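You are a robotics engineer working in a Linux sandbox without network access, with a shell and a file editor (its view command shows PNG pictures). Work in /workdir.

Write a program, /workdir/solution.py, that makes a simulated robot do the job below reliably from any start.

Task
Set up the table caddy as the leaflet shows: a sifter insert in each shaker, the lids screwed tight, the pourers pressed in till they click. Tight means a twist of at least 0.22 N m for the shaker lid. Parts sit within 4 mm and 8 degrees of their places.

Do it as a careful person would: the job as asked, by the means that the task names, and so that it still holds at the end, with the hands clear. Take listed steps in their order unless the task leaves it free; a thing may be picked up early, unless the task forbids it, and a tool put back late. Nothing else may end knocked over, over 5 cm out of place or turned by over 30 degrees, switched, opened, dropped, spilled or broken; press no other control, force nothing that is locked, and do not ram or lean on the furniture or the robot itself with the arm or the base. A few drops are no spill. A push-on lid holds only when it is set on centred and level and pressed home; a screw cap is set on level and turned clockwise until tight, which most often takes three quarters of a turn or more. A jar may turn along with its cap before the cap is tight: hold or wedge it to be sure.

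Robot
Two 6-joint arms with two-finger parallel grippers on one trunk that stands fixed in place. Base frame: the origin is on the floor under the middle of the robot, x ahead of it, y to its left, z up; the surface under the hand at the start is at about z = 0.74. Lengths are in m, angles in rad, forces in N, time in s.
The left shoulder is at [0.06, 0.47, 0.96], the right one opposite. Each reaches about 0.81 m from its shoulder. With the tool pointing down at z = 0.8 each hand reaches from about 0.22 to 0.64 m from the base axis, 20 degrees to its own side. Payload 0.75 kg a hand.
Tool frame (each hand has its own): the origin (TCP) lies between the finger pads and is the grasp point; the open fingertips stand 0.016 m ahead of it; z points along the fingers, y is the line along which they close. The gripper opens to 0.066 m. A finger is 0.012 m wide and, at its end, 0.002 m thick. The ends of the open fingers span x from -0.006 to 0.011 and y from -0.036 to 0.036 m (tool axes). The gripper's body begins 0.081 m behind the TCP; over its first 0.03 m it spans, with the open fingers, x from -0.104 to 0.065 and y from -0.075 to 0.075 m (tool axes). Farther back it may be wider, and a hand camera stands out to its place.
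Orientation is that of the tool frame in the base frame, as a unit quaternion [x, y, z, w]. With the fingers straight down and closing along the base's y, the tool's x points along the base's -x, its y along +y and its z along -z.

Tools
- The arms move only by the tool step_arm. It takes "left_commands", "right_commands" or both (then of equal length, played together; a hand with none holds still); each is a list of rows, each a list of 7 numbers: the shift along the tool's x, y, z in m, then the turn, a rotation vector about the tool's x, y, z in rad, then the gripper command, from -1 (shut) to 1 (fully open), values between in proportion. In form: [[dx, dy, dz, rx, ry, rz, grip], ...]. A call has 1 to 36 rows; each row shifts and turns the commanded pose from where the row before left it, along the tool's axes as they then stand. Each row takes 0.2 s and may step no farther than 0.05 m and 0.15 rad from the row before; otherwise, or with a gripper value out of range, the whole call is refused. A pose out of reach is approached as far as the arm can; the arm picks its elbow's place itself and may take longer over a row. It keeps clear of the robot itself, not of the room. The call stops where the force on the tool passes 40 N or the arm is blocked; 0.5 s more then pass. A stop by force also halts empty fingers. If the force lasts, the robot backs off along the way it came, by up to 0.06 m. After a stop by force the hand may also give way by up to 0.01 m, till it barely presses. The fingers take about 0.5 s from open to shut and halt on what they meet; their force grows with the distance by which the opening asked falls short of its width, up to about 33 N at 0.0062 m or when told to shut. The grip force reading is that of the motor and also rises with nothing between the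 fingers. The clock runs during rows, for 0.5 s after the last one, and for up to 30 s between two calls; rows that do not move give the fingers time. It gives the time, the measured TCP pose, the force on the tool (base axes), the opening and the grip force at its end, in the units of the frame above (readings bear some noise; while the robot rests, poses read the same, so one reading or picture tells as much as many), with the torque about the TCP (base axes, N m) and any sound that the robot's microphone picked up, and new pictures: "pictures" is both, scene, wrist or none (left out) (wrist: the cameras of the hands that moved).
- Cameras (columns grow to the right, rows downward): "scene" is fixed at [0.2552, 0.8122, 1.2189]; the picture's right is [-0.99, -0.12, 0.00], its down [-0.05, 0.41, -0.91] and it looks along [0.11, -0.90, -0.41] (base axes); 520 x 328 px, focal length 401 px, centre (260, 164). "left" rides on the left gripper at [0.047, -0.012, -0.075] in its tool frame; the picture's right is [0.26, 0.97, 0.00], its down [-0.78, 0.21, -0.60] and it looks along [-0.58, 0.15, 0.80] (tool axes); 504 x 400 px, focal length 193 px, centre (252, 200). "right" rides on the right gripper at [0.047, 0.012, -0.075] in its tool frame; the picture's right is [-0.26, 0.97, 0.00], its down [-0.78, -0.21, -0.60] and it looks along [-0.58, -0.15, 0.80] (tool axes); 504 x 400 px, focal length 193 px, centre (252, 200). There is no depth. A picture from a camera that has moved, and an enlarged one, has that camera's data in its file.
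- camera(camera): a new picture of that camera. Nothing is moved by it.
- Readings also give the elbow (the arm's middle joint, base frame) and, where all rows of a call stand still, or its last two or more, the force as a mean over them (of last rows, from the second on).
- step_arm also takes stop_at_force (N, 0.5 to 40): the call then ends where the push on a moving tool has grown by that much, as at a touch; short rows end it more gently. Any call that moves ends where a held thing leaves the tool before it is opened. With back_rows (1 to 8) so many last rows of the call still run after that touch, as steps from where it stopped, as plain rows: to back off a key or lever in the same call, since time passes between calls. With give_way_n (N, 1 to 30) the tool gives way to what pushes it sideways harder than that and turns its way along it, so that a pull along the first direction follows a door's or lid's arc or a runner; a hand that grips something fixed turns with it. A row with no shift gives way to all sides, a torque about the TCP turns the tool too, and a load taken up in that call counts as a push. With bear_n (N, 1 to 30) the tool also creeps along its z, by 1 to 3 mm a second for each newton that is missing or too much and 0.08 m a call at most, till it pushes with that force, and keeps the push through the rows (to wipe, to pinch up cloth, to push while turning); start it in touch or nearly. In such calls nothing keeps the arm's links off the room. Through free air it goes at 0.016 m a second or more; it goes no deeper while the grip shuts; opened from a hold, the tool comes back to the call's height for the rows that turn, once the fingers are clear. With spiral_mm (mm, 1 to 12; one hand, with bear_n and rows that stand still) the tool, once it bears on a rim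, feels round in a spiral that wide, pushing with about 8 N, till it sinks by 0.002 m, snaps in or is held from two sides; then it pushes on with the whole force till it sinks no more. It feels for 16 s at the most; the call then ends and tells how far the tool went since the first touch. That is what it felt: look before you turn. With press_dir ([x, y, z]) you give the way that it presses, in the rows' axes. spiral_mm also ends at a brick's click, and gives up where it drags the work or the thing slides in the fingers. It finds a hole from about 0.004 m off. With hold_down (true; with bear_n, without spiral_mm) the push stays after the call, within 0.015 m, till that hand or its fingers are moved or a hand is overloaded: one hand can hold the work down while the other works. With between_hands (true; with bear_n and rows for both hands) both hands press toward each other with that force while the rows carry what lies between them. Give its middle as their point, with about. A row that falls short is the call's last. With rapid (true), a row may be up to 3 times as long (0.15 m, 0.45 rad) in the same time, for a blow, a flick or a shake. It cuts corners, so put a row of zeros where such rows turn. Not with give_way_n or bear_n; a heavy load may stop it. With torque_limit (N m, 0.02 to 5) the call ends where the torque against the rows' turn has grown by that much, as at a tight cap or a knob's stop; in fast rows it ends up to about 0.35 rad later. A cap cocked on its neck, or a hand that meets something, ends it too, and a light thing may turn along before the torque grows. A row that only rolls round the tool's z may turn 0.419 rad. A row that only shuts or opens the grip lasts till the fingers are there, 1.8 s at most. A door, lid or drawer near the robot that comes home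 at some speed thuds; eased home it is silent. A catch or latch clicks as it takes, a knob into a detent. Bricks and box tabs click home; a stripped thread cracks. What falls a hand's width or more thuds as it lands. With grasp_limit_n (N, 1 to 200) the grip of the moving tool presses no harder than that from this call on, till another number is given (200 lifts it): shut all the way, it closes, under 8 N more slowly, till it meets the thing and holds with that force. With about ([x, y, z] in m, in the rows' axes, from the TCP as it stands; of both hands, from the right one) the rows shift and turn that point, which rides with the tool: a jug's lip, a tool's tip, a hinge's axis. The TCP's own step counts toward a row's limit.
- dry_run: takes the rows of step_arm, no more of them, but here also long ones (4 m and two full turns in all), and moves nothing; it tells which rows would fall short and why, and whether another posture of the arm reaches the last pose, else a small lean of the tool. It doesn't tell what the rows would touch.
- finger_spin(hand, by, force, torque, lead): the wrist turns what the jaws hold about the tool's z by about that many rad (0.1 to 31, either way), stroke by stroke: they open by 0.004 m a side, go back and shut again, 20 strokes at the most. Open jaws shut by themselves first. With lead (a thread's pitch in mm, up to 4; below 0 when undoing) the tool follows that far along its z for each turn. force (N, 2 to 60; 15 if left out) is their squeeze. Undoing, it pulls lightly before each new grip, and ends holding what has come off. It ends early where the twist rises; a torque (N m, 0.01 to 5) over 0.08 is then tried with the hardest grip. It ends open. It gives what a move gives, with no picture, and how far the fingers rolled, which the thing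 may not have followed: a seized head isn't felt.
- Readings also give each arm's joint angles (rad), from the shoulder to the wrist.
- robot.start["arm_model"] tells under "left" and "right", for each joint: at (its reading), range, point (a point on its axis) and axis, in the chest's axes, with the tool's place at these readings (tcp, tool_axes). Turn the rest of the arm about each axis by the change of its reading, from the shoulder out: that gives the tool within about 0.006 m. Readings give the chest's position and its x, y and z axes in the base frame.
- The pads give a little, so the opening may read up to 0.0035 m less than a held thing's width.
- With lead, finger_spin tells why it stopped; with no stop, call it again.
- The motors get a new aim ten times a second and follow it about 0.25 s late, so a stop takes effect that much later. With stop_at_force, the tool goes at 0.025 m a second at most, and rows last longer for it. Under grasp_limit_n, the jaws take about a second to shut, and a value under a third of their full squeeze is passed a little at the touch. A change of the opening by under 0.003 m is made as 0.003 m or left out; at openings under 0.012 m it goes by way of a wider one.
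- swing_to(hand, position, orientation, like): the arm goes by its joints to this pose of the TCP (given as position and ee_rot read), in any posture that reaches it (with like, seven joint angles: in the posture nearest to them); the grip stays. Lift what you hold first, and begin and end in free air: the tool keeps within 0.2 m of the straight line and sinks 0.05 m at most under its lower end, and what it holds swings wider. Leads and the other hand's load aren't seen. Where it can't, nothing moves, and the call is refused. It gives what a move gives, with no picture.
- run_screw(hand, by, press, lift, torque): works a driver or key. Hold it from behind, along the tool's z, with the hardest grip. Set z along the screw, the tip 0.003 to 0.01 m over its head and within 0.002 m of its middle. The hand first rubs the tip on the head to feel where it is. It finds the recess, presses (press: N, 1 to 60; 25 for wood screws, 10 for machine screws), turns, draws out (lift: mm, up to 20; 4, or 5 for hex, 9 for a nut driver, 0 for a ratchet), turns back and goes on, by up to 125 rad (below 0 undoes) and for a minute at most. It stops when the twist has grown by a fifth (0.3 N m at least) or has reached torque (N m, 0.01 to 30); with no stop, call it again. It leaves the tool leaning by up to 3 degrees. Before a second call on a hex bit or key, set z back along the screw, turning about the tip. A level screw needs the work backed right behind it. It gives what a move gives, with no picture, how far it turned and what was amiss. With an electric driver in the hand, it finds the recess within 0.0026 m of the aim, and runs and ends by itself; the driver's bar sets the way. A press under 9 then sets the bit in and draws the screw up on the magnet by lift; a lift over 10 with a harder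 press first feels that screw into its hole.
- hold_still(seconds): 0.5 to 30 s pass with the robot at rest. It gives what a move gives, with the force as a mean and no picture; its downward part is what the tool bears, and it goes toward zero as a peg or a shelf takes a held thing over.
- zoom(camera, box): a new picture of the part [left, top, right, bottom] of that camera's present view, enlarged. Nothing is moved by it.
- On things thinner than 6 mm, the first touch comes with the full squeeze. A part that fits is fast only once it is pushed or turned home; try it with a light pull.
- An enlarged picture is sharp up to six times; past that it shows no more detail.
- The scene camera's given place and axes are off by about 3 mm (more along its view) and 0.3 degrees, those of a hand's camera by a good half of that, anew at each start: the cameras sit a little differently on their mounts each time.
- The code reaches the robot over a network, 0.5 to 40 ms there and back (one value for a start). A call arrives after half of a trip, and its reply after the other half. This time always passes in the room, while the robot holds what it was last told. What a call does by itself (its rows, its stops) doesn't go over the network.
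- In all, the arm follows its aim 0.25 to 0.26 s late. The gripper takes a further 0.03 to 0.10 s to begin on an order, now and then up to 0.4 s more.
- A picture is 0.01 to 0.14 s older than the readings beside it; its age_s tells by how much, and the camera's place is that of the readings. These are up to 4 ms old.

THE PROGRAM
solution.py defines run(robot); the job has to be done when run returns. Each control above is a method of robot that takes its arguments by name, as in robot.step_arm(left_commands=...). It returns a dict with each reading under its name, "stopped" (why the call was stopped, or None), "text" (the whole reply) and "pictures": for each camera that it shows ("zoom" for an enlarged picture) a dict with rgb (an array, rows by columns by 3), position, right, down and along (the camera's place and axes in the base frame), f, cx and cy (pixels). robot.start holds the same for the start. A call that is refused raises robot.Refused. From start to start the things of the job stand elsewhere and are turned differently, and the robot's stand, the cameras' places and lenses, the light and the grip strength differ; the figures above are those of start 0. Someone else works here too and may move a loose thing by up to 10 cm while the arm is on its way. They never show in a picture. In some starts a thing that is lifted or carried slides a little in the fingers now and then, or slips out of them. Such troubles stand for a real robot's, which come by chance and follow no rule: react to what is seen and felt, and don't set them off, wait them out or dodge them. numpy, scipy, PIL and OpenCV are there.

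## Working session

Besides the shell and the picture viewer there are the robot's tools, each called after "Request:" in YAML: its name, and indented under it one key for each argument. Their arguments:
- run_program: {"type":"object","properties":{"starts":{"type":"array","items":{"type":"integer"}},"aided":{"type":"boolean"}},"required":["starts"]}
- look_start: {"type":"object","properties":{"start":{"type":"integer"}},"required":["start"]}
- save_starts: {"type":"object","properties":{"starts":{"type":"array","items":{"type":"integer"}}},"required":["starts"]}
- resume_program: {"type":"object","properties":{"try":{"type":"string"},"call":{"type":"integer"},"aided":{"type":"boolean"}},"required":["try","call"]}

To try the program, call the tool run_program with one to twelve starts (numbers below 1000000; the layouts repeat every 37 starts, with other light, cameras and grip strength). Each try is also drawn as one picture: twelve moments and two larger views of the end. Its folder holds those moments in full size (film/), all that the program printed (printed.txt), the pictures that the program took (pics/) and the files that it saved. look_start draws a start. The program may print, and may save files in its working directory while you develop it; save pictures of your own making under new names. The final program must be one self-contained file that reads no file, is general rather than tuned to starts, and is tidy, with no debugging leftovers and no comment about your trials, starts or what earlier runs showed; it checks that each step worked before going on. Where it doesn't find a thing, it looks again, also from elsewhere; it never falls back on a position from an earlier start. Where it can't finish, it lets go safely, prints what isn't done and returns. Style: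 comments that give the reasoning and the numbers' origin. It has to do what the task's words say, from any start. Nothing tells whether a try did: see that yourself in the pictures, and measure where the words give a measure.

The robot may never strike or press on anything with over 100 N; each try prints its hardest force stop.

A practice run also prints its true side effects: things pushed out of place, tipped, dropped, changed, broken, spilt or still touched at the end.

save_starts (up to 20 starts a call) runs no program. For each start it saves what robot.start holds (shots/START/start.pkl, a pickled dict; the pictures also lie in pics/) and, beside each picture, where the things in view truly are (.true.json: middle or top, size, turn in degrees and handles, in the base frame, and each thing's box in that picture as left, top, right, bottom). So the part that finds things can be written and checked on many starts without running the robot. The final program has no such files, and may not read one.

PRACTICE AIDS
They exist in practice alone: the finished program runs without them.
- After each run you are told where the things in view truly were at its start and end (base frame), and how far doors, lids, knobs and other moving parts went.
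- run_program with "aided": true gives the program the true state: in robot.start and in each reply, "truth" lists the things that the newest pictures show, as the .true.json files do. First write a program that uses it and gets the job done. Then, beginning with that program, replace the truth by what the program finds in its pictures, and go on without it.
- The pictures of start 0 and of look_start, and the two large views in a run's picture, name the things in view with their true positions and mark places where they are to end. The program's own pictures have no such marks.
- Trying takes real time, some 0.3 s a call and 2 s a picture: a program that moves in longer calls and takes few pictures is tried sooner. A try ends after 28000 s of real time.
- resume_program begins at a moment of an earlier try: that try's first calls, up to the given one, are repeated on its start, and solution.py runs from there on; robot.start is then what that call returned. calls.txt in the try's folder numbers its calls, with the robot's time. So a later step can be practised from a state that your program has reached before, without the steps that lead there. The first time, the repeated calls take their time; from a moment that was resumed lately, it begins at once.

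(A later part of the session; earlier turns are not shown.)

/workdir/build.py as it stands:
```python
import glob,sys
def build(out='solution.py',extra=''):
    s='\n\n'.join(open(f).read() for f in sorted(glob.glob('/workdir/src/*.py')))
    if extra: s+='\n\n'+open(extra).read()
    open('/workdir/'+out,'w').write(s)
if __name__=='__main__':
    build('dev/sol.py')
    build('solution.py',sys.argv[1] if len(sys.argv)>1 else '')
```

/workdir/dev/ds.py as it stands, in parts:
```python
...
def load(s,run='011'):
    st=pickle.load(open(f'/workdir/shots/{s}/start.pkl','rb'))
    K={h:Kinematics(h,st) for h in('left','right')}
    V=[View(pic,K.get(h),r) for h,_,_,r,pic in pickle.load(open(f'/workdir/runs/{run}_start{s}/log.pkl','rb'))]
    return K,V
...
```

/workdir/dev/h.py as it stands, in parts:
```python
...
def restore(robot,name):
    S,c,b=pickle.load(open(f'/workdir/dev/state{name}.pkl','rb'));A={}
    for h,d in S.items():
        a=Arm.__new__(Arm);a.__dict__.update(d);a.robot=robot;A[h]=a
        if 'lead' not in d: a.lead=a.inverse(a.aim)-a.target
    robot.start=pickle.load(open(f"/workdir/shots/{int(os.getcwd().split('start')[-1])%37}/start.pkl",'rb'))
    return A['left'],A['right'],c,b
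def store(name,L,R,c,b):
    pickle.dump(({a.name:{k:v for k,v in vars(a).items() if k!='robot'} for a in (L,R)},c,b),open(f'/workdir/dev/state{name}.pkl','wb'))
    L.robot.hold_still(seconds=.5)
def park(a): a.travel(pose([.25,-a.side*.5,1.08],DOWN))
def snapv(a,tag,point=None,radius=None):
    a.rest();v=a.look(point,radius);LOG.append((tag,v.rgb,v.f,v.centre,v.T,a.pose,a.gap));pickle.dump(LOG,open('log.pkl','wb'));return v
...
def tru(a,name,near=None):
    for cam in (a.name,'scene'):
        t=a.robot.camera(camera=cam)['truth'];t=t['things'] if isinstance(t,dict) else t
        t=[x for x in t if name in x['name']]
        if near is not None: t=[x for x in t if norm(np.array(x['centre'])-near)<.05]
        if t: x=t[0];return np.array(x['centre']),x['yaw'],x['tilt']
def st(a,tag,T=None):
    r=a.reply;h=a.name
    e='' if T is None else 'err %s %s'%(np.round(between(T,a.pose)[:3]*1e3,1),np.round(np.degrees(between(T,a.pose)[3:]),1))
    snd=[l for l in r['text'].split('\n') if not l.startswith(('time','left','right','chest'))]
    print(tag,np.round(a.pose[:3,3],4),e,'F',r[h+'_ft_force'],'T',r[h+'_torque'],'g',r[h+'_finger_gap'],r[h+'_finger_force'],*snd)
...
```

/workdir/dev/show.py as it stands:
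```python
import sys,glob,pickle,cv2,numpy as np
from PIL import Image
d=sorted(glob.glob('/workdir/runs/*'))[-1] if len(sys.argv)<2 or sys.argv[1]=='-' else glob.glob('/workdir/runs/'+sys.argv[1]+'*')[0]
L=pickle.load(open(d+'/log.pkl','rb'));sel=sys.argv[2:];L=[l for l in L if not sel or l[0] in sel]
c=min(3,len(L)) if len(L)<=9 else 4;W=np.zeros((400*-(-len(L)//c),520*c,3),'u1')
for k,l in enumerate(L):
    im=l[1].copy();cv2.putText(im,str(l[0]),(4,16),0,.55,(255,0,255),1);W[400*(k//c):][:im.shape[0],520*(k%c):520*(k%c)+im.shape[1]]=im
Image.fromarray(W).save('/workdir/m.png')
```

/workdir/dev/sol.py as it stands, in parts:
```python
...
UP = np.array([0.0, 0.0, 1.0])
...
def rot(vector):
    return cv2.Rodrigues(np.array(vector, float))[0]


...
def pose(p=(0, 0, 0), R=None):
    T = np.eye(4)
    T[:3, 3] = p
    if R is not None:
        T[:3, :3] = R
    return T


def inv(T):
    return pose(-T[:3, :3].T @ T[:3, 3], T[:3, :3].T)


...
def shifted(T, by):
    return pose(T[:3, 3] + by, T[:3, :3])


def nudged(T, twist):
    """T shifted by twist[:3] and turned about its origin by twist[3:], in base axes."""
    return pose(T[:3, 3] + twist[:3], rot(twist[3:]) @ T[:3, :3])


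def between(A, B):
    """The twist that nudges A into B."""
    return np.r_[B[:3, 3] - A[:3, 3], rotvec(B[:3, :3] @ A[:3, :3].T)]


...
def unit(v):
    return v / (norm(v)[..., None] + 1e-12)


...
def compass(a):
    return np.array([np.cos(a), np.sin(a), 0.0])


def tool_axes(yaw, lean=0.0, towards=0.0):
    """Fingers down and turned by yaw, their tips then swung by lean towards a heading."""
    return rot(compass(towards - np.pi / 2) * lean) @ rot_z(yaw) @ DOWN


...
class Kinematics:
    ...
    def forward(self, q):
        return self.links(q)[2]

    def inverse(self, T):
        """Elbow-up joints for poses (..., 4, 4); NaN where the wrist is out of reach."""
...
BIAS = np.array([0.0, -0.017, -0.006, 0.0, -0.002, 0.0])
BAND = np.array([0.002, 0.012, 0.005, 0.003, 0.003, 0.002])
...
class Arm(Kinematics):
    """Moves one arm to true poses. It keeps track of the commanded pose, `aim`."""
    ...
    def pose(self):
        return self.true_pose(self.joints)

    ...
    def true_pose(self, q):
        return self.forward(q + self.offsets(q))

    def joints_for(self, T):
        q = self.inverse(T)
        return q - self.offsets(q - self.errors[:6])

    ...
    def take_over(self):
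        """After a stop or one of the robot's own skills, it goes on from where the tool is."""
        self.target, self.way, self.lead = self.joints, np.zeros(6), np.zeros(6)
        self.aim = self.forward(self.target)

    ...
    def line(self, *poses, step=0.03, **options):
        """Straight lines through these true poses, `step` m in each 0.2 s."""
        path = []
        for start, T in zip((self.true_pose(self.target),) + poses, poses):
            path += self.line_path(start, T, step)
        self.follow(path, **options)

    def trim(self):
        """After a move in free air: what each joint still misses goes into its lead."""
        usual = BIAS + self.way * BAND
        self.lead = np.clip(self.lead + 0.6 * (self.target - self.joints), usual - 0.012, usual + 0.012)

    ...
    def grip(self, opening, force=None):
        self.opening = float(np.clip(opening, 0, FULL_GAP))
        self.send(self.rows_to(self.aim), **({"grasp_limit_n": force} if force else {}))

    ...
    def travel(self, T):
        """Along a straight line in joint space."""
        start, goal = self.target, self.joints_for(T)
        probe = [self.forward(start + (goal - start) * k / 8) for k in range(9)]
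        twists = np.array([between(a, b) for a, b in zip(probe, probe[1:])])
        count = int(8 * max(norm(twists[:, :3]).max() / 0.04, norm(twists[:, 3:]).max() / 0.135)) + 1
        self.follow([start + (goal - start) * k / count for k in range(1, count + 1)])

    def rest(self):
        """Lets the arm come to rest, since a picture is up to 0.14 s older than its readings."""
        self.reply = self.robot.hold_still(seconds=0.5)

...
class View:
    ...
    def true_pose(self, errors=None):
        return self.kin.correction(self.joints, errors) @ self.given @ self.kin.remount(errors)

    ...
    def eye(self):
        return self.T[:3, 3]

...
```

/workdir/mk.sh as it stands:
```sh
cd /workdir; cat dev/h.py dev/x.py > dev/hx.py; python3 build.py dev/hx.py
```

```bash
cd /workdir && cat > dev/x.py <<'E'
def run(robot):
    L,R,c,b=restore(robot,5);D=[]
    for a,T in ((L,pose([.43,.005,.799],tool_axes(-1.0,.5,-1.0))),(R,pose([.53,-.36,.772],tool_axes(1.2,0)))):
        a.opening=0;a.travel(shifted(T,[0,0,.15]));a.line(shifted(T,[0,0,.02]));a.line(T,step=.005)
        for k in range(12):
            try: a.line(shifted(T,[0,0,-k*(.003 if a is L else .0015)]),step=.005)
            except Stopped as e: print(e);break
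            a.rest();r=a.reply;q=a.joints;J=np.array([between(a.forward(q),a.forward(q+1e-5*e))/1e-5 for e in np.eye(6)]).T
            lag=a.inverse(a.aim)-q;tau=-J.T@np.r_[r[a.name+'_ft_force'],r[a.name+'_torque']];D.append((lag,tau))
            print(*np.round(lag*1e3).astype(int),'|',*np.round(tau,1),'|',*r[a.name+'_ft_force'],'|',*np.round((a.pose-T)[:3,3]*1e3,1))
            if r[a.name+'_ft_force'][2]>26:break
        a.line(shifted(T,[0,0,.15]));park(a)
    pickle.dump(D,open('D.pkl','wb'))
E
sh mk.sh
```

```text
(no output)
```

Request:
resume_program:
  try: "013_start5"
  call: 71
  aided: true

```text
start 5: the program ran to its end; ended at 149 s after 54 calls; force stops 0; side effects: none; picture: runs/018_start5/film.png
truly, at the start (base frame, m): wooden caddy block middle [0.475, -0.12, 0.768], turned -90.0 degrees; chilli flakes shaker middle [0.545, 0.207, 0.793], turned -90.0 degrees; sifter insert middle [0.397, 0.196, 0.76], turned -77.0 degrees; oregano shaker middle [0.533, 0.068, 0.793], turned 95.0 degrees; sifter insert middle [0.465, 0.071, 0.76], turned -90.0 degrees; hard cheese shaker middle [0.545, 0.275, 0.793], turned -90.0 degrees; sifter insert middle [0.363, 0.272, 0.76], turned 127.0 degrees; salt shaker middle [0.57, 0.141, 0.793], turned 177.0 degrees; sifter insert middle [0.465, 0.139, 0.76], turned -90.0 degrees; olive oil cruet middle [0.298, -0.383, 0.815], turned -46.0 degrees; chilli oil cruet middle [0.589, -0.546, 0.815], turned 162.0 degrees; vinegar cruet middle [0.288, -0.504, 0.815], turned 82.0 degrees; toothpick pot middle [0.321, -0.304, 0.785], turned -113.0 degrees; table card middle [0.453, -0.45, 0.808], turned -90.0 degrees; shaker lid middle [0.32, 0.023, 0.764], turned -127.0 degrees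; shaker lid middle [0.277, -0.063, 0.761], turned 166.0 degrees
truly, at the end (base frame, m): wooden caddy block middle [0.473, -0.117, 0.768], turned -90.0 degrees; chilli flakes shaker middle [0.545, 0.207, 0.793], turned -90.0 degrees; sifter insert middle [0.397, 0.196, 0.76], turned -77.0 degrees; oregano shaker middle [0.533, 0.068, 0.793], turned 95.0 degrees; sifter insert middle [0.465, 0.071, 0.76], turned -90.0 degrees; hard cheese shaker middle [0.545, 0.275, 0.793], turned -90.0 degrees; sifter insert middle [0.363, 0.272, 0.76], turned 127.0 degrees; salt shaker middle [0.57, 0.141, 0.793], turned 177.0 degrees; sifter insert middle [0.465, 0.139, 0.76], turned -90.0 degrees; olive oil cruet middle [0.298, -0.383, 0.815], turned -46.0 degrees; chilli oil cruet middle [0.589, -0.546, 0.815], turned 162.0 degrees; vinegar cruet middle [0.288, -0.504, 0.815], turned 82.0 degrees; toothpick pot middle [0.321, -0.304, 0.785], turned -113.0 degrees; table card middle [0.453, -0.45, 0.808], turned -90.0 degrees; shaker lid middle [0.32, 0.023, 0.764], turned -127.0 degrees; shaker lid middle [0.277, -0.063, 0.761], turned 166.0 degrees
2 -5 -1 -2 -4 1 | -0.3 3.3 1.6 -0.1 0.2 -0.1 | -0.1 1.2 6.3 | -1.9 -1.4 -0.4
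2 -2 0 -1 -6 3 | 0.1 3.7 1.1 -0.0 -0.3 -0.1 | -2.4 2.9 7.8 | -1.5 -2.0 -1.0
3 2 -1 -3 -3 5 | 0.3 4.1 1.1 0.0 -0.3 -0.0 | -3.3 3.4 8.7 | -1.3 -2.9 -1.9
4 3 3 -7 -6 10 | 0.8 4.9 1.9 0.1 -0.0 -0.0 | -3.2 1.9 9.8 | -1.1 -4.1 -3.1
5 6 4 -7 -4 10 | 0.4 5.7 2.0 0.1 -0.0 -0.0 | -3.4 3.3 11.4 | -0.9 -5.1 -4.1
5 8 4 0 -2 2 | 0.4 6.3 2.4 0.1 0.1 -0.0 | -3.2 3.0 12.3 | -0.8 -6.3 -5.4
7 10 6 -5 -2 7 | 0.5 6.8 2.2 0.0 -0.1 -0.0 | -4.6 4.7 13.8 | -0.4 -7.4 -6.3
8 12 8 -5 -1 6 | 0.4 8.0 2.9 0.1 0.1 -0.0 | -4.5 4.6 15.8 | -0.1 -8.6 -7.2
9 14 8 -4 1 4 | 0.9 8.7 3.3 0.1 0.2 -0.1 | -5.0 4.0 17.0 | -0.3 -9.8 -8.8
11 17 10 -9 1 9 | 1.2 9.4 4.2 0.1 0.6 -0.1 | -4.2 2.3 17.5 | 0.1 -11.0 -9.7
11 20 12 -8 -1 9 | 0.9 10.0 4.4 0.1 0.6 -0.0 | -4.2 3.0 18.8 | 0.3 -11.8 -10.5
11 24 10 -6 3 4 | 0.5 10.6 5.2 0.0 1.0 -0.1 | -2.4 1.8 19.2 | 0.7 -12.8 -11.2
0 -9 -1 3 -5 -3 | 0.5 1.5 0.5 0.0 -0.3 -0.1 | 0.0 -0.9 3.7 | -0.9 0.8 -1.9
-1 -5 -3 5 -4 -5 | 0.3 3.1 1.7 0.0 -0.1 -0.1 | 1.0 -0.3 6.8 | -0.8 0.8 -2.1
0 -2 -3 5 -7 -4 | -0.4 4.2 1.5 -0.2 -0.6 -0.0 | -1.9 0.4 9.9 | -0.8 0.7 -2.1
0 0 -2 5 -10 -4 | 0.3 5.4 2.0 -0.0 -0.7 -0.0 | -1.6 -0.9 12.6 | -0.7 0.7 -2.2
0 3 -2 5 -13 -4 | 0.2 6.2 2.1 -0.0 -0.9 -0.0 | -2.6 -0.9 14.6 | -0.7 0.7 -2.2
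0 6 -2 5 -16 -4 | 0.1 7.0 1.6 -0.0 -1.6 -0.0 | -5.8 -1.6 17.7 | -0.6 0.7 -2.3
0 10 -4 4 -16 -4 | 0.2 7.8 2.0 0.0 -1.6 -0.0 | -5.8 -1.8 19.5 | -0.6 0.7 -2.5
0 13 -3 4 -20 -3 | 0.3 8.2 1.3 0.0 -2.3 0.0 | -8.9 -2.7 21.6 | -0.5 0.7 -2.5
0 15 -2 4 -23 -3 | 0.3 9.4 1.7 0.0 -2.4 -0.1 | -9.3 -2.7 24.3 | -0.3 0.6 -2.7
0 18 -2 4 -26 -3 | 0.2 9.9 1.4 0.0 -2.8 -0.0 | -11.6 -3.1 26.2 | -0.2 0.6 -2.7
```

```bash
cd /workdir
cat >> dev/h.py <<'E'
def tipped(M,d,b,phi,lat,z):
    "part pose: M (foot at mouth level) tipped by phi about its low point M+d*b, then shifted"
    p=M[:3,3]+d*b;Rr=rot(np.cross(UP,d)*phi)
    return pose(p+d*lat+UP*z,Rr)@pose(-p)@M
def seat(a,G,M,d,b,phi,s,dip,depth,over=.004,verbose=False):
    f=lambda *k:tipped(M,d,b,*k)@G
    a.line(f(phi,-s,.018),step=.012);a.trim();a.line(f(phi,-s,.006),step=.006);a.trim()
    a.line(f(phi,-s,-dip),step=.004);e1=between(f(phi,-s,-dip)@inv(G),a.pose@inv(G))
    a.line(f(phi,np.sign(s)*over,-dip),step=.002);e2=between(f(phi,0,-dip)@inv(G),a.pose@inv(G))
    a.line(f(0,np.sign(s)*over*.6,-dip-.003),step=.003);e3=between(M,a.pose@inv(G))
    M2=shifted(M,e3[:3]*[1,1,0]-d*np.sign(s)*.0007)
    a.line(shifted(M2,-UP*depth)@G,step=.004);e4=between(M,a.pose@inv(G))
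    print(*[np.round(e[:3]*1e3,1) for e in (e1,e2,e3,e4)],a.reply[a.name+'_ft_force'][2]);return M2
E
cat > dev/x.py <<'E'
def run(robot):
    L,R,c,b=restore(robot,'5b');G,P=pickle.load(open('/workdir/dev/tmp.pkl','rb'));off=np.r_[c[:2,3]-[.475,-.12],0]
    P=shifted(P,[-.0015,0,-.001]);L.lead=BIAS+L.way*BAND
    for e,yaw in [((0,0),0),((2.5,0),0),((-2.5,0),0),((0,2.5),0),((0,-2.5),0),((2,2),3),((-2,-2),-3),((2,-2),3),((-2,2),-3)]:
        M=nudged(P,np.r_[np.array(e)*1e-3,0,0,0,np.radians(yaw)]);print(e,yaw,end=' ')
        M2=seat(L,G,M,unit(np.array([1,-1,0.])),.030,.22,.004,.004,.021)
        print('   ',*tru(L,'oregano'),tru(L,'caddy')[0][:2])
        L.line(shifted(M2,UP*.015)@G,step=.008)
E
sh mk.sh
```

```text
(no output)
```

Request:
resume_program:
  try: "014_start5"
  call: 108
  aided: true

```text
start 5: the program crashed; ended at 120 s after 0 calls; force stops 0; side effects: caddy jar1 is still touched; picture: runs/019_start5/film.png
truly, at the start (base frame, m): wooden caddy block middle [0.475, -0.12, 0.768], turned -90.0 degrees; chilli flakes shaker middle [0.545, 0.207, 0.793], turned -90.0 degrees; sifter insert middle [0.397, 0.196, 0.76], turned -77.0 degrees; oregano shaker middle [0.533, 0.068, 0.793], turned 95.0 degrees; sifter insert middle [0.465, 0.071, 0.76], turned -90.0 degrees; hard cheese shaker middle [0.545, 0.275, 0.793], turned -90.0 degrees; sifter insert middle [0.363, 0.272, 0.76], turned 127.0 degrees; salt shaker middle [0.57, 0.141, 0.793], turned 177.0 degrees; sifter insert middle [0.465, 0.139, 0.76], turned -90.0 degrees; olive oil cruet middle [0.298, -0.383, 0.815], turned -46.0 degrees; chilli oil cruet middle [0.589, -0.546, 0.815], turned 162.0 degrees; vinegar cruet middle [0.288, -0.504, 0.815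], turned 82.0 degrees; toothpick pot middle [0.321, -0.304, 0.785], turned -113.0 degrees; table card middle [0.453, -0.45, 0.808], turned -90.0 degrees; shaker lid middle [0.32, 0.023, 0.764], turned -127.0 degrees; shaker lid middle [0.277, -0.063, 0.761], turned 166.0 degrees
truly, at the end (base frame, m): wooden caddy block middle [0.475, -0.12, 0.768], turned -90.0 degrees; chilli flakes shaker middle [0.545, 0.207, 0.793], turned -90.0 degrees; sifter insert middle [0.397, 0.196, 0.76], turned -77.0 degrees; oregano shaker middle [0.435, -0.084, 0.826], turned 90.0 degrees; sifter insert middle [0.465, 0.071, 0.76], turned -90.0 degrees; hard cheese shaker middle [0.545, 0.275, 0.793], turned -90.0 degrees; salt shaker middle [0.57, 0.141, 0.793], turned 177.0 degrees; olive oil cruet middle [0.298, -0.383, 0.815], turned -46.0 degrees; chilli oil cruet middle [0.589, -0.546, 0.815], turned 161.0 degrees; vinegar cruet middle [0.288, -0.504, 0.815], turned 82.0 degrees; toothpick pot middle [0.321, -0.304, 0.785], turned -113.0 degrees; table card middle [0.453, -0.45, 0.808], turned -90.0 degrees; shaker lid middle [0.32, 0.023, 0.764], turned -127.0 degrees; shaker lid middle [0.277, -0.063, 0.761], turned 166.0 degrees; shaker lid middle [0.286, 0.246, 0.764], turned 72.0 degrees; shaker lid middle [0.616, 0.276, 0.759], turned 25.0 degrees
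  r = _umath_linalg.det(a, signature=signature)
Traceback (most recent call last):
  File "solution.py", line 765, in run
    M2=seat(L,G,M,unit(np.array([1,-1,0.])),.030,.22,.004,.004,.021)
  File "solution.py", line 753, in seat
    a.line(f(phi,-s,.018),step=.012);a.trim();a.line(f(phi,-s,.006),step=.006);a.trim()
    ~~~~~~^^^^^^^^^^^^^^^^^^^^^^^^^^
  File "solution.py", line 290, in line
    self.follow(path, **options)
    ~~~~~~~~~~~^^^^^^^^^^^^^^^^^
  File "solution.py", line 277, in follow
    rows += self.rows_to(self.forward(q + self.lead))
            ~~~~~~~~~~~~^^^^^^^^^^^^^^^^^^^^^^^^^^^^^
  File "solution.py", line 246, in rows_to
    start, twist = self.aim, between(self.aim, T)
                             ~~~~~~~^^^^^^^^^^^^^
  File "solution.py", line 64, in between
    return np.r_[B[:3, 3] - A[:3, 3], rotvec(B[:3, :3] @ A[:3, :3].T)]
                                      ~~~~~~^^^^^^^^^^^^^^^^^^^^^^^^^
  File "solution.py", line 34, in rotvec
    return Rotation.from_matrix(R).as_rotvec()
           ~~~~~~~~~~~~~~~~~~~~^^^
  File "scipy/spatial/transform/_rotation.pyx", line 1159, in scipy.spatial.transform._rotation.Rotation.from_matrix
numpy.linalg.LinAlgError: SVD did not converge
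```

```bash
cd /workdir && sed -i 's/unit(np.array(\[1,-1,0.\]))/unit(np.array([-1,1,0.]))/' dev/x.py && sh mk.sh
```

```text
(no output)
```

Request:
resume_program:
  try: "014_start5"
  call: 108
  aided: true

```text
start 5: the program ran to its end; ended at 213 s after 81 calls; force stops 0; side effects: caddy jar1 is still touched; picture: runs/020_start5/film.png
truly, at the start (base frame, m): wooden caddy block middle [0.475, -0.12, 0.768], turned -90.0 degrees; chilli flakes shaker middle [0.545, 0.207, 0.793], turned -90.0 degrees; sifter insert middle [0.397, 0.196, 0.76], turned -77.0 degrees; oregano shaker middle [0.533, 0.068, 0.793], turned 95.0 degrees; sifter insert middle [0.465, 0.071, 0.76], turned -90.0 degrees; hard cheese shaker middle [0.545, 0.275, 0.793], turned -90.0 degrees; sifter insert middle [0.363, 0.272, 0.76], turned 127.0 degrees; salt shaker middle [0.57, 0.141, 0.793], turned 177.0 degrees; sifter insert middle [0.465, 0.139, 0.76], turned -90.0 degrees; olive oil cruet middle [0.298, -0.383, 0.815], turned -46.0 degrees; chilli oil cruet middle [0.589, -0.546, 0.815], turned 162.0 degrees; vinegar cruet middle [0.288, -0.504, 0.815], turned 82.0 degrees; toothpick pot middle [0.321, -0.304, 0.785], turned -113.0 degrees; table card middle [0.453, -0.45, 0.808], turned -90.0 degrees; shaker lid middle [0.32, 0.023, 0.764], turned -127.0 degrees; shaker lid middle [0.277, -0.063, 0.761], turned 166.0 degrees
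truly, at the end (base frame, m): wooden caddy block middle [0.469, -0.112, 0.768], turned -91.0 degrees; chilli flakes shaker middle [0.545, 0.207, 0.793], turned -90.0 degrees; sifter insert middle [0.397, 0.196, 0.76], turned -77.0 degrees; oregano shaker middle [0.427, -0.079, 0.825], turned 85.0 degrees; sifter insert middle [0.465, 0.071, 0.76], turned -90.0 degrees; hard cheese shaker middle [0.545, 0.275, 0.793], turned -90.0 degrees; salt shaker middle [0.57, 0.141, 0.793], turned 177.0 degrees; olive oil cruet middle [0.298, -0.383, 0.815], turned -46.0 degrees; chilli oil cruet middle [0.589, -0.546, 0.815], turned 161.0 degrees; vinegar cruet middle [0.288, -0.504, 0.815], turned 82.0 degrees; toothpick pot middle [0.321, -0.304, 0.785], turned -113.0 degrees; table card middle [0.452, -0.45, 0.808], turned -90.0 degrees; shaker lid middle [0.32, 0.023, 0.764], turned -127.0 degrees; shaker lid middle [0.277, -0.063, 0.761], turned 167.0 degrees; shaker lid middle [0.286, 0.246, 0.764], turned 72.0 degrees; shaker lid middle [0.616, 0.276, 0.759], turned 25.0 degrees
(0, 0) 0 [-1.3  2.5 -4.4] [-1.5  2.6 -5.1] [ -3.4   4.1 -12.1] [ -2.4   4.3 -20.2] 9.4
    [ 0.431 -0.081  0.801] 90.0 0 [ 0.472 -0.116]
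(2.5, 0) 0 [-0.9  1.2 -2. ] [-2.5  2.7 -3.3] [-3.4  1.3 -0.4] [-2.7 -6.   0.2] 18.9
    [ 0.433 -0.089  0.823] 90.0 11 [ 0.471 -0.115]
(-2.5, 0) 0 [ 0.9 -0.3  0.3] [-0.4  1.4 -2.4] [-0.9  2.6 -6.7] [ -0.9  -2.7 -12.2] 9.2
    [ 0.429 -0.087  0.812] 90.0 21 [ 0.471 -0.115]
(0, 2.5) 0 [-2.1 -0.1 -1.8] [-2.9  2.9 -4.6] [-3.6  2.7 -9.8] [ -2.7  -2.3 -13. ] 8.7
    [ 0.43  -0.085  0.811] 90.0 26 [ 0.471 -0.115]
(0, -2.5) 0 [-2.2  1.6 -4.7] [-2.4  3.9 -7.2] [ -3.8   4.1 -13. ] [ -3.3  -1.9 -18.7] 5.6
    [ 0.43  -0.09   0.806] 89.0 33 [ 0.471 -0.115]
(2, 2) 3 [-0.6  0.6 -1.6] [-3.5  3.3 -7.8] [ -5.6   3.3 -12.2] [ -5.6  -3.1 -17.3] 6.7
    [ 0.429 -0.087  0.807] 92.0 37 [ 0.471 -0.114]
(-2, -2) -3 [-2.8  0.7 -4.1] [-1.8  4.5 -8.9] [ -3.4   3.6 -13.1] [ -3.6   0.5 -19.7] 4.3
    [ 0.428 -0.088  0.805] 87.0 39 [ 0.47  -0.113]
(2, -2) 3 [-0.7  1.  -2.2] [-4.3  2.6 -9.9] [ -7.1   1.6 -12.6] [ -6.9  -0.3 -20.1] 10.4
    [ 0.428 -0.089  0.805] 92.0 40 [ 0.469 -0.112]
(-2, 2) -3 [-0.9  0.8 -1.4] [-2.7  4.2 -8.5] [ -4.    3.  -12.9] [ -4.3  -1.9 -20. ] 6.7
    [ 0.427 -0.087  0.805] 87.0 41 [ 0.469 -0.112]
```

```bash
cd /workdir
cat >> dev/h.py <<'E'
def pick(a,O,G,w,force=None):
    T=O@G;a.opening=w;a.line(shifted(a.true_pose(a.target),UP*max(0,.93-a.pose[2,3])));a.travel(pose(np.r_[T[:2,3],.93],T[:3,:3]));a.line(shifted(T,UP*.03));a.trim();a.line(shifted(T,UP*.012),step=.008);a.trim();a.line(T,step=.005);st(a,'at',T);a.grip(0,force);st(a,'grip');G=inv(O)@a.pose
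    a.line(shifted(T,UP*.02),step=.007);a.line(pose(np.r_[T[:2,3],.93],T[:3,:3]));return G
def grasp(z,yaw,lean,back=.012):
    R=tool_axes(yaw,lean,yaw);return pose(np.array([0,0,z])-R[:,2]*back,R)
E
cat > dev/x.py <<'E'
def run(robot):
    L,R,c,b=restore(robot,'5b');G,P=pickle.load(open('/workdir/dev/tmp.pkl','rb'));off=np.r_[c[:2,3]-[.475,-.12],0]
    P=shifted(P,[-.0015,0,-.001]);L.lead=BIAS+L.way*BAND;d=unit(np.array([-1,1,0.]))
    M2=seat(L,G,P,d,.030,.15,.003,.003,.020,.002)
    L.grip(.06);L.line(shifted(M2,UP*.07)@G,step=.012);s,_,t=tru(L,'oregano');print(s,t,tru(L,'caddy')[0])
    O=pose(np.array([.465,.071,.754])+off+[.001,0,0]);G=pick(L,O,grasp(.012,-1.0,.5),.056)
    snapv(L,'insert',(L.pose@inv(G))[:3,3],.04)
    M=pose(s+off+[0,0,.039]);L.line(shifted(M,UP*.04)@G);snapv(L,'over',M[:3,3]+UP*.015,.05);snapv(R,'overR',M[:3,3]+UP*.015,.05)
    d=compass(-1+np.pi);M2=seat(L,G,M,d,.015,.15,.002,.002,.0075,.0015);st(L,'in');snapv(L,'in',M[:3,3],.04)
    L.grip(.048);L.line(shifted(M2,UP*.05)@G,step=.012);print(tru(L,'insert',M[:3,3]),tru(L,'oregano'));snapv(R,'inR',M[:3,3],.04)
    store('5c',L,R,c,b)
    O=pose(np.array([.32,.023,.754])+off+[.001,0,0]);G=pick(L,O,grasp(.013,-1.0,.5),.064)
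    snapv(L,'lid',(L.pose@inv(G))[:3,3],.04)
    L.line(pose([.40,-.08,.95],rot(compass(-1-np.pi/2)*.7))@G);snapv(R,'lidR',(L.pose@inv(G))[:3,3],.04)
    s=tru(L,'oregano')[0];M=pose(s+off+[0,0,.039+.0056]);L.line(shifted(M,UP*.03)@G)
    pickle.dump((G,M),open('/workdir/dev/tmp2.pkl','wb'));store('5d',L,R,c,b)
    M2=seat(L,G,M,d,.020,.15,-.002,.002,.014,.0015);st(L,'on');snapv(L,'on',M[:3,3],.04);snapv(R,'onR',M[:3,3],.04);print(tru(L,'lid',M[:3,3]))
    pickle.dump((G,M2),open('/workdir/dev/tmp3.pkl','wb'));store('5e',L,R,c,b)
E
sh mk.sh
```

```text
(no output)
```

Request:
resume_program:
  try: "014_start5"
  call: 108
  aided: true

```text
start 5: the program crashed; ended at 132 s after 10 calls; force stops 0; side effects: none; picture: runs/021_start5/film.png
truly, at the start (base frame, m): wooden caddy block middle [0.475, -0.12, 0.768], turned -90.0 degrees; chilli flakes shaker middle [0.545, 0.207, 0.793], turned -90.0 degrees; sifter insert middle [0.397, 0.196, 0.76], turned -77.0 degrees; oregano shaker middle [0.533, 0.068, 0.793], turned 95.0 degrees; sifter insert middle [0.465, 0.071, 0.76], turned -90.0 degrees; hard cheese shaker middle [0.545, 0.275, 0.793], turned -90.0 degrees; sifter insert middle [0.363, 0.272, 0.76], turned 127.0 degrees; salt shaker middle [0.57, 0.141, 0.793], turned 177.0 degrees; sifter insert middle [0.465, 0.139, 0.76], turned -90.0 degrees; olive oil cruet middle [0.298, -0.383, 0.815], turned -46.0 degrees; chilli oil cruet middle [0.589, -0.546, 0.815], turned 162.0 degrees; vinegar cruet middle [0.288, -0.504, 0.815], turned 82.0 degrees; toothpick pot middle [0.321, -0.304, 0.785], turned -113.0 degrees; table card middle [0.453, -0.45, 0.808], turned -90.0 degrees; shaker lid middle [0.32, 0.023, 0.764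], turned -127.0 degrees; shaker lid middle [0.277, -0.063, 0.761], turned 166.0 degrees
truly, at the end (base frame, m): wooden caddy block middle [0.474, -0.118, 0.768], turned -90.0 degrees; chilli flakes shaker middle [0.545, 0.207, 0.793], turned -90.0 degrees; sifter insert middle [0.397, 0.196, 0.76], turned -77.0 degrees; oregano shaker middle [0.431, -0.083, 0.801], turned 90.0 degrees; sifter insert middle [0.465, 0.071, 0.76], turned -90.0 degrees; hard cheese shaker middle [0.545, 0.275, 0.793], turned -90.0 degrees; salt shaker middle [0.57, 0.141, 0.793], turned 177.0 degrees; olive oil cruet middle [0.298, -0.383, 0.815], turned -46.0 degrees; chilli oil cruet middle [0.589, -0.546, 0.815], turned 161.0 degrees; vinegar cruet middle [0.288, -0.504, 0.815], turned 82.0 degrees; toothpick pot middle [0.321, -0.304, 0.785], turned -113.0 degrees; table card middle [0.453, -0.45, 0.808], turned -90.0 degrees; shaker lid middle [0.32, 0.023, 0.764], turned -127.0 degrees; shaker lid middle [0.277, -0.063, 0.761], turned 166.0 degrees; shaker lid middle [0.286, 0.246, 0.764], turned 72.0 degrees; shaker lid middle [0.616, 0.276, 0.759], turned 25.0 degrees
] 7.9
[ 0.431 -0.083  0.801] 0 [ 0.474 -0.118  0.768]
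  r = _umath_linalg.det(a, signature=signature)
Traceback (most recent call last):
  File "solution.py", line 770, in run
    O=pose(np.array([.465,.071,.754])+off+[.001,0,0]);G=pick(L,O,grasp(.012,-1.0,.5),.056)
                                                        ~~~~^^^^^^^^^^^^^^^^^^^^^^^^^^^^^^
  File "solution.py", line 761, in pick
    T=O@G;a.opening=w;a.line(shifted(a.true_pose(a.target),UP*max(0,.93-a.pose[2,3])));a.travel(pose(np.r_[T[:2,3],.93],T[:3,:3]));a.line(shifted(T,UP*.03));a.trim();a.line(shifted(T,UP*.012),step=.008);a.trim();a.line(T,step=.005);st(a,'at',T);a.grip(0,force);st(a,'grip');G=inv(O)@a.pose
                      ~~~~~~^^^^^^^^^^^^^^^^^^^^^^^^^^^^^^^^^^^^^^^^^^^^^^^^^^^^^^^^^^
  File "solution.py", line 290, in line
    self.follow(path, **options)
    ~~~~~~~~~~~^^^^^^^^^^^^^^^^^
  File "solution.py", line 277, in follow
    rows += self.rows_to(self.forward(q + self.lead))
            ~~~~~~~~~~~~^^^^^^^^^^^^^^^^^^^^^^^^^^^^^
  File "solution.py", line 246, in rows_to
    start, twist = self.aim, between(self.aim, T)
                             ~~~~~~~^^^^^^^^^^^^^
  File "solution.py", line 64, in between
    return np.r_[B[:3, 3] - A[:3, 3], rotvec(B[:3, :3] @ A[:3, :3].T)]
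                                      ~~~~~~^^^^^^^^^^^^^^^^^^^^^^^^^
  File "solution.py", line 34, in rotvec
    return Rotation.from_matrix(R).as_rotvec()
           ~~~~~~~~~~~~~~~~~~~~^^^
  File "scipy/spatial/transform/_rotation.pyx", line 1159, in scipy.spatial.transform._rotation.Rotation.from_matrix
numpy.linalg.LinAlgError: SVD did not converge
```

```bash
cd /workdir && python3 dev/show.py; grep -n hold_still runs/021_start5/calls.txt | tail -8
```

```text
71:71 87.0 s hold_still
74:74 93.2 s hold_still
83:83 99.8 s hold_still
89:89 103.7 s hold_still
101:101 117.0 s hold_still
103:103 118.0 s hold_still
105:105 119.1 s hold_still
108:108 120.1 s hold_stillTraceback (most recent call last):
  File "/workdir/dev/show.py", line 4, in <module>
    L=pickle.load(open(d+'/log.pkl','rb'));sel=sys.argv[2:];L=[l for l in L if not sel or l[0] in sel]
                  ~~~~^^^^^^^^^^^^^^^^^^^
FileNotFoundError: [Errno 2] No such file or directory: '/workdir/runs/021_start5/log.pkl'
```

View /workdir/m.png

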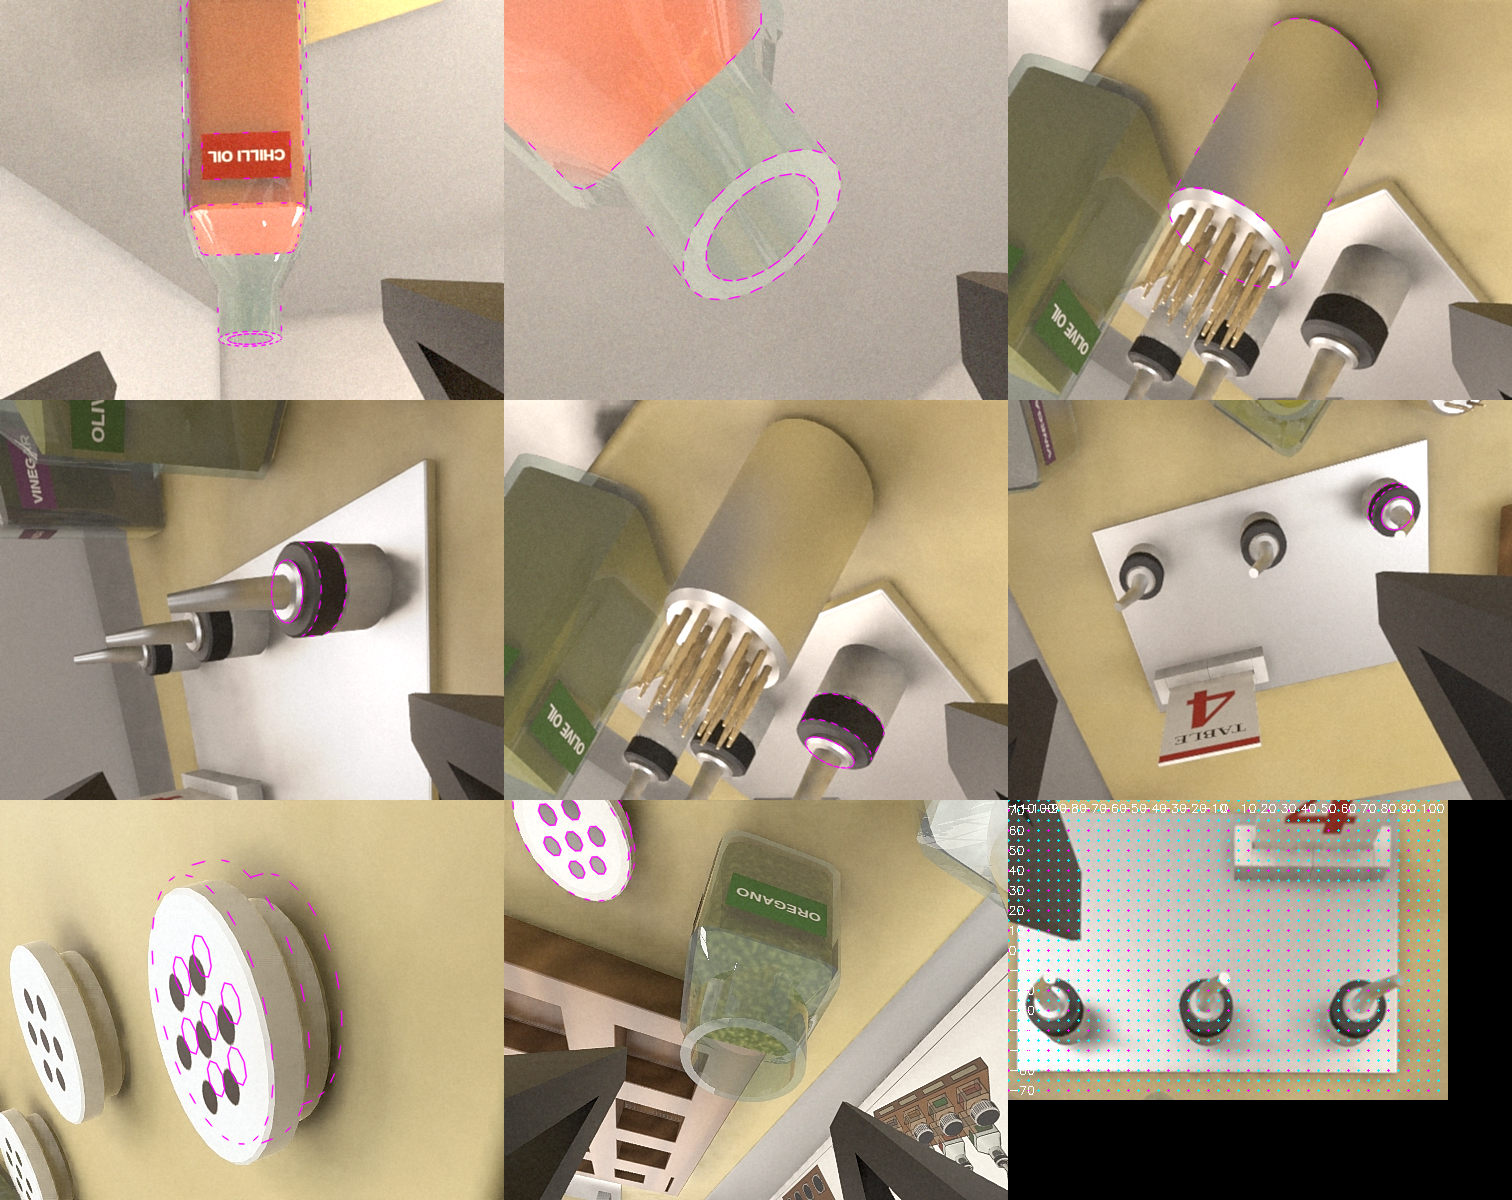

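```bash
cd /workdir && sed -i 's/max(0,.93-a.pose\[2,3\])/max(0,.89-a.pose[2,3])/; s/np.r_\[T\[:2,3\],.93\]/np.r_[T[:2,3],.89]/g' dev/h.py && sed -i 's/-1.0,.5)/-1.0,.55)/g' dev/x.py && cat >> dev/h.py <<'E'
import traceback,warnings
warnings.simplefilter('ignore')
E
cat > mk.sh <<'E'
cd /workdir; cat dev/h.py dev/x.py > dev/hx.py; cat >> dev/hx.py <<'F'
_run=run
def run(robot):
    try: _run(robot)
    except Exception as e: print('EXC',repr(e),[(f.name,f.lineno) for f in traceback.extract_tb(e.__traceback__)][1:5])
F
python3 build.py dev/hx.py; rm -f m.png
E
sh mk.sh
```

```text
(no output)
```

Request:
resume_program:
  try: "014_start5"
  call: 108
  aided: true

```text
start 5: the program ran to its end; ended at 188 s after 69 calls; force stops 0; side effects: caddy lid0 is still touched; picture: runs/022_start5/film.png
truly, at the start (base frame, m): wooden caddy block middle [0.475, -0.12, 0.768], turned -90.0 degrees; chilli flakes shaker middle [0.545, 0.207, 0.793], turned -90.0 degrees; sifter insert middle [0.397, 0.196, 0.76], turned -77.0 degrees; oregano shaker middle [0.533, 0.068, 0.793], turned 95.0 degrees; sifter insert middle [0.465, 0.071, 0.76], turned -90.0 degrees; hard cheese shaker middle [0.545, 0.275, 0.793], turned -90.0 degrees; sifter insert middle [0.363, 0.272, 0.76], turned 127.0 degrees; salt shaker middle [0.57, 0.141, 0.793], turned 177.0 degrees; sifter insert middle [0.465, 0.139, 0.76], turned -90.0 degrees; olive oil cruet middle [0.298, -0.383, 0.815], turned -46.0 degrees; chilli oil cruet middle [0.589, -0.546, 0.815], turned 162.0 degrees; vinegar cruet middle [0.288, -0.504, 0.815], turned 82.0 degrees; toothpick pot middle [0.321, -0.304, 0.785], turned -113.0 degrees; table card middle [0.453, -0.45, 0.808],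 turned -90.0 degrees; shaker lid middle [0.32, 0.023, 0.764], turned -127.0 degrees; shaker lid middle [0.277, -0.063, 0.761], turned 166.0 degrees
truly, at the end (base frame, m): wooden caddy block middle [0.474, -0.118, 0.768], turned -90.0 degrees; chilli flakes shaker middle [0.545, 0.207, 0.793], turned -90.0 degrees; sifter insert middle [0.397, 0.196, 0.76], turned -77.0 degrees; oregano shaker middle [0.431, -0.083, 0.801], turned 90.0 degrees; sifter insert middle [0.431, -0.083, 0.839], turned -90.0 degrees; hard cheese shaker middle [0.545, 0.275, 0.793], turned -90.0 degrees; sifter insert middle [0.363, 0.272, 0.76], turned 127.0 degrees; salt shaker middle [0.57, 0.141, 0.793], turned 177.0 degrees; sifter insert middle [0.465, 0.139, 0.76], turned -90.0 degrees; olive oil cruet middle [0.298, -0.383, 0.815], turned -46.0 degrees; chilli oil cruet middle [0.589, -0.546, 0.815], turned 162.0 degrees; vinegar cruet middle [0.288, -0.504, 0.815], turned 82.0 degrees; toothpick pot middle [0.321, -0.304, 0.785], turned -113.0 degrees; table card middle [0.453, -0.45, 0.808], turned -90.0 degrees; shaker lid middle [0.324, 0.0, 0.865], turned -128.0 degrees; shaker lid middle [0.277, -0.063, 0.761], turned 166.0 degrees
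[-0.6  0.9 -2.5] [-0.7  0.2 -4.5] [ -1.9   2.8 -12.2] [ -1.9   2.7 -20.5] 5.8
[ 0.431 -0.082  0.801] 0 [ 0.474 -0.118  0.768]
at [0.4588 0.0755 0.7745] err [-0.5  1.5 -1.7] [-0.   0.1  0.3] F [-1.1, 2.0, 5.4] T [0.21, 0.18, -0.12] g 0.0563 0.1
grip [0.4591 0.0756 0.7746]  F [-1.1, 2.8, 3.5] T [0.14, 0.18, -0.13] g 0.0347 24.0
[-1.1  0.  -0.3] [-1.7  0.7 -1.9] [-1.9 -0.1 -3.7] [-1.  -1.2 -3.8] 6.2
in [ 0.423  -0.0785  0.8568]  F [-8.6, 12.6, 6.2] T [0.04, 0.21, 0.02] g 0.0347 24.2
(array([ 0.431, -0.083,  0.839]), -90.0, 0) (array([ 0.431, -0.083,  0.801]), 90.0, 0)
at [0.3147 0.0277 0.7766] err [ 0.4  1.7 -0.7] [0.2 0.  0.2] F [0.4, 1.0, 3.8] T [0.22, 0.12, 0.11] g 0.0638 0.2
grip [0.3143 0.0272 0.7763]  F [-1.5, 4.2, 4.0] T [-0.22, -0.07, 0.04] g 0.0445 23.9
[-53.5  36.3  30.2] [-51.6  36.6  31. ] [-53.6  41.1  18. ] [-105.6   79.1    9.8] -6.3
on [0.3158 0.0047 0.8751]  F [4.0, -10.2, -6.3] T [0.14, -0.04, 0.25] g 0.0445 23.6
None
```

```bash
cd /workdir && python3 dev/show.py; grep hold_still runs/022_start5/calls.txt | tail -12 | xargs
```

```text
127 142.6 s hold_still 130 145.3 s hold_still 132 146.4 s hold_still 140 154.3 s hold_still 146 158.2 s hold_still 148 159.3 s hold_still 157 169.9 s hold_still 160 172.4 s hold_still 164 174.3 s hold_still 171 185.4 s hold_still 173 186.5 s hold_still 177 187.5 s hold_still
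```

View /workdir/m.png

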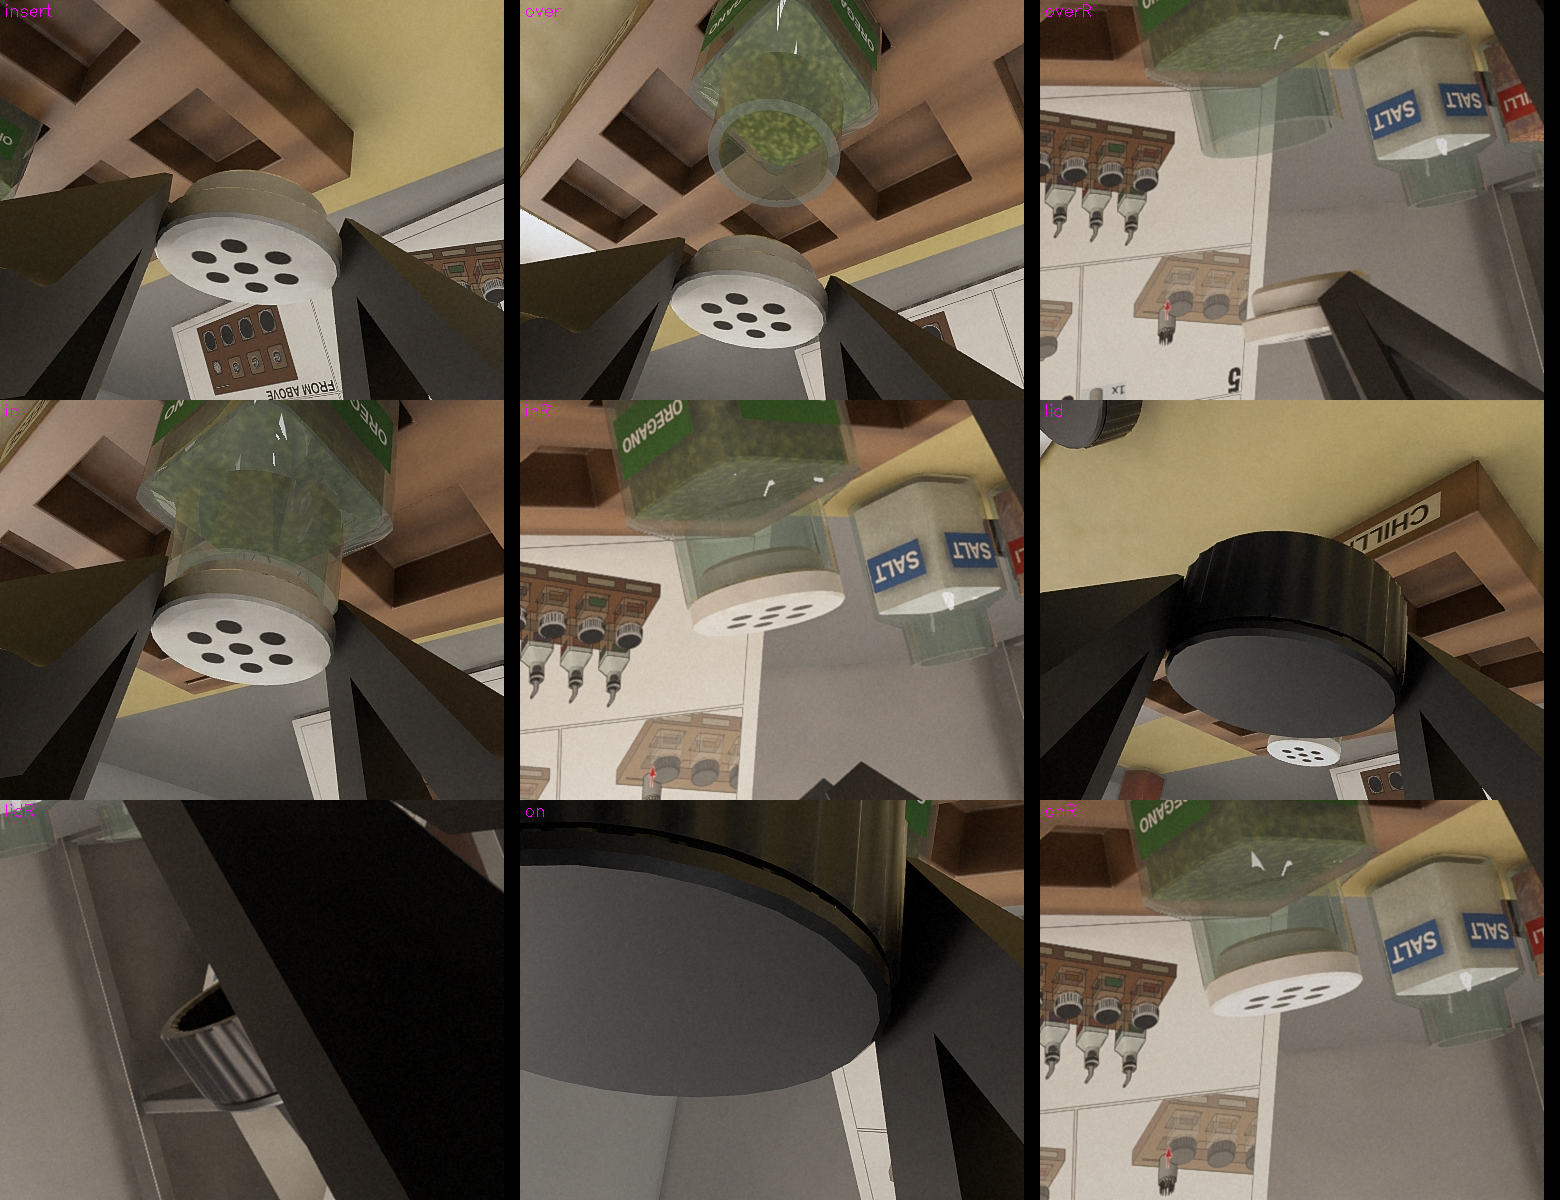

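```bash
cd /workdir && cat >> dev/h.py <<'E'
_send=Arm.send
def send(self,rows,**k):
    _send(self,rows,**k)
    x=[l for l in self.reply['text'].split('\n') if not l.startswith(('time','left_','right_','chest','left joints','right joints'))]
    if x: print('TEXT',*x,[k for k in self.reply if not k.startswith(('left','right','chest'))])
Arm.send=send
E
cat > dev/x.py <<'E'
def run(robot):
    L,R,c,b=restore(robot,'5c');off=np.r_[c[:2,3]-[.475,-.12],0];d=compass(-1+np.pi)
    O=pose(np.array([.32,.023,.754])+off+[.001,0,0]);G=pick(L,O,grasp(.013,-1.0,.55),.064)
    T=pose([.40,-.08,.95],rot(compass(-1-np.pi/2)*.7))@G;print(L.joints_for(T),R.pose[:3,3])
    L.line(T);st(L,'show',T);L.take_over();L.line(shifted(L.pose,UP*.01));st(L,'x',T)
E
sh mk.sh
```

```text
(no output)
```

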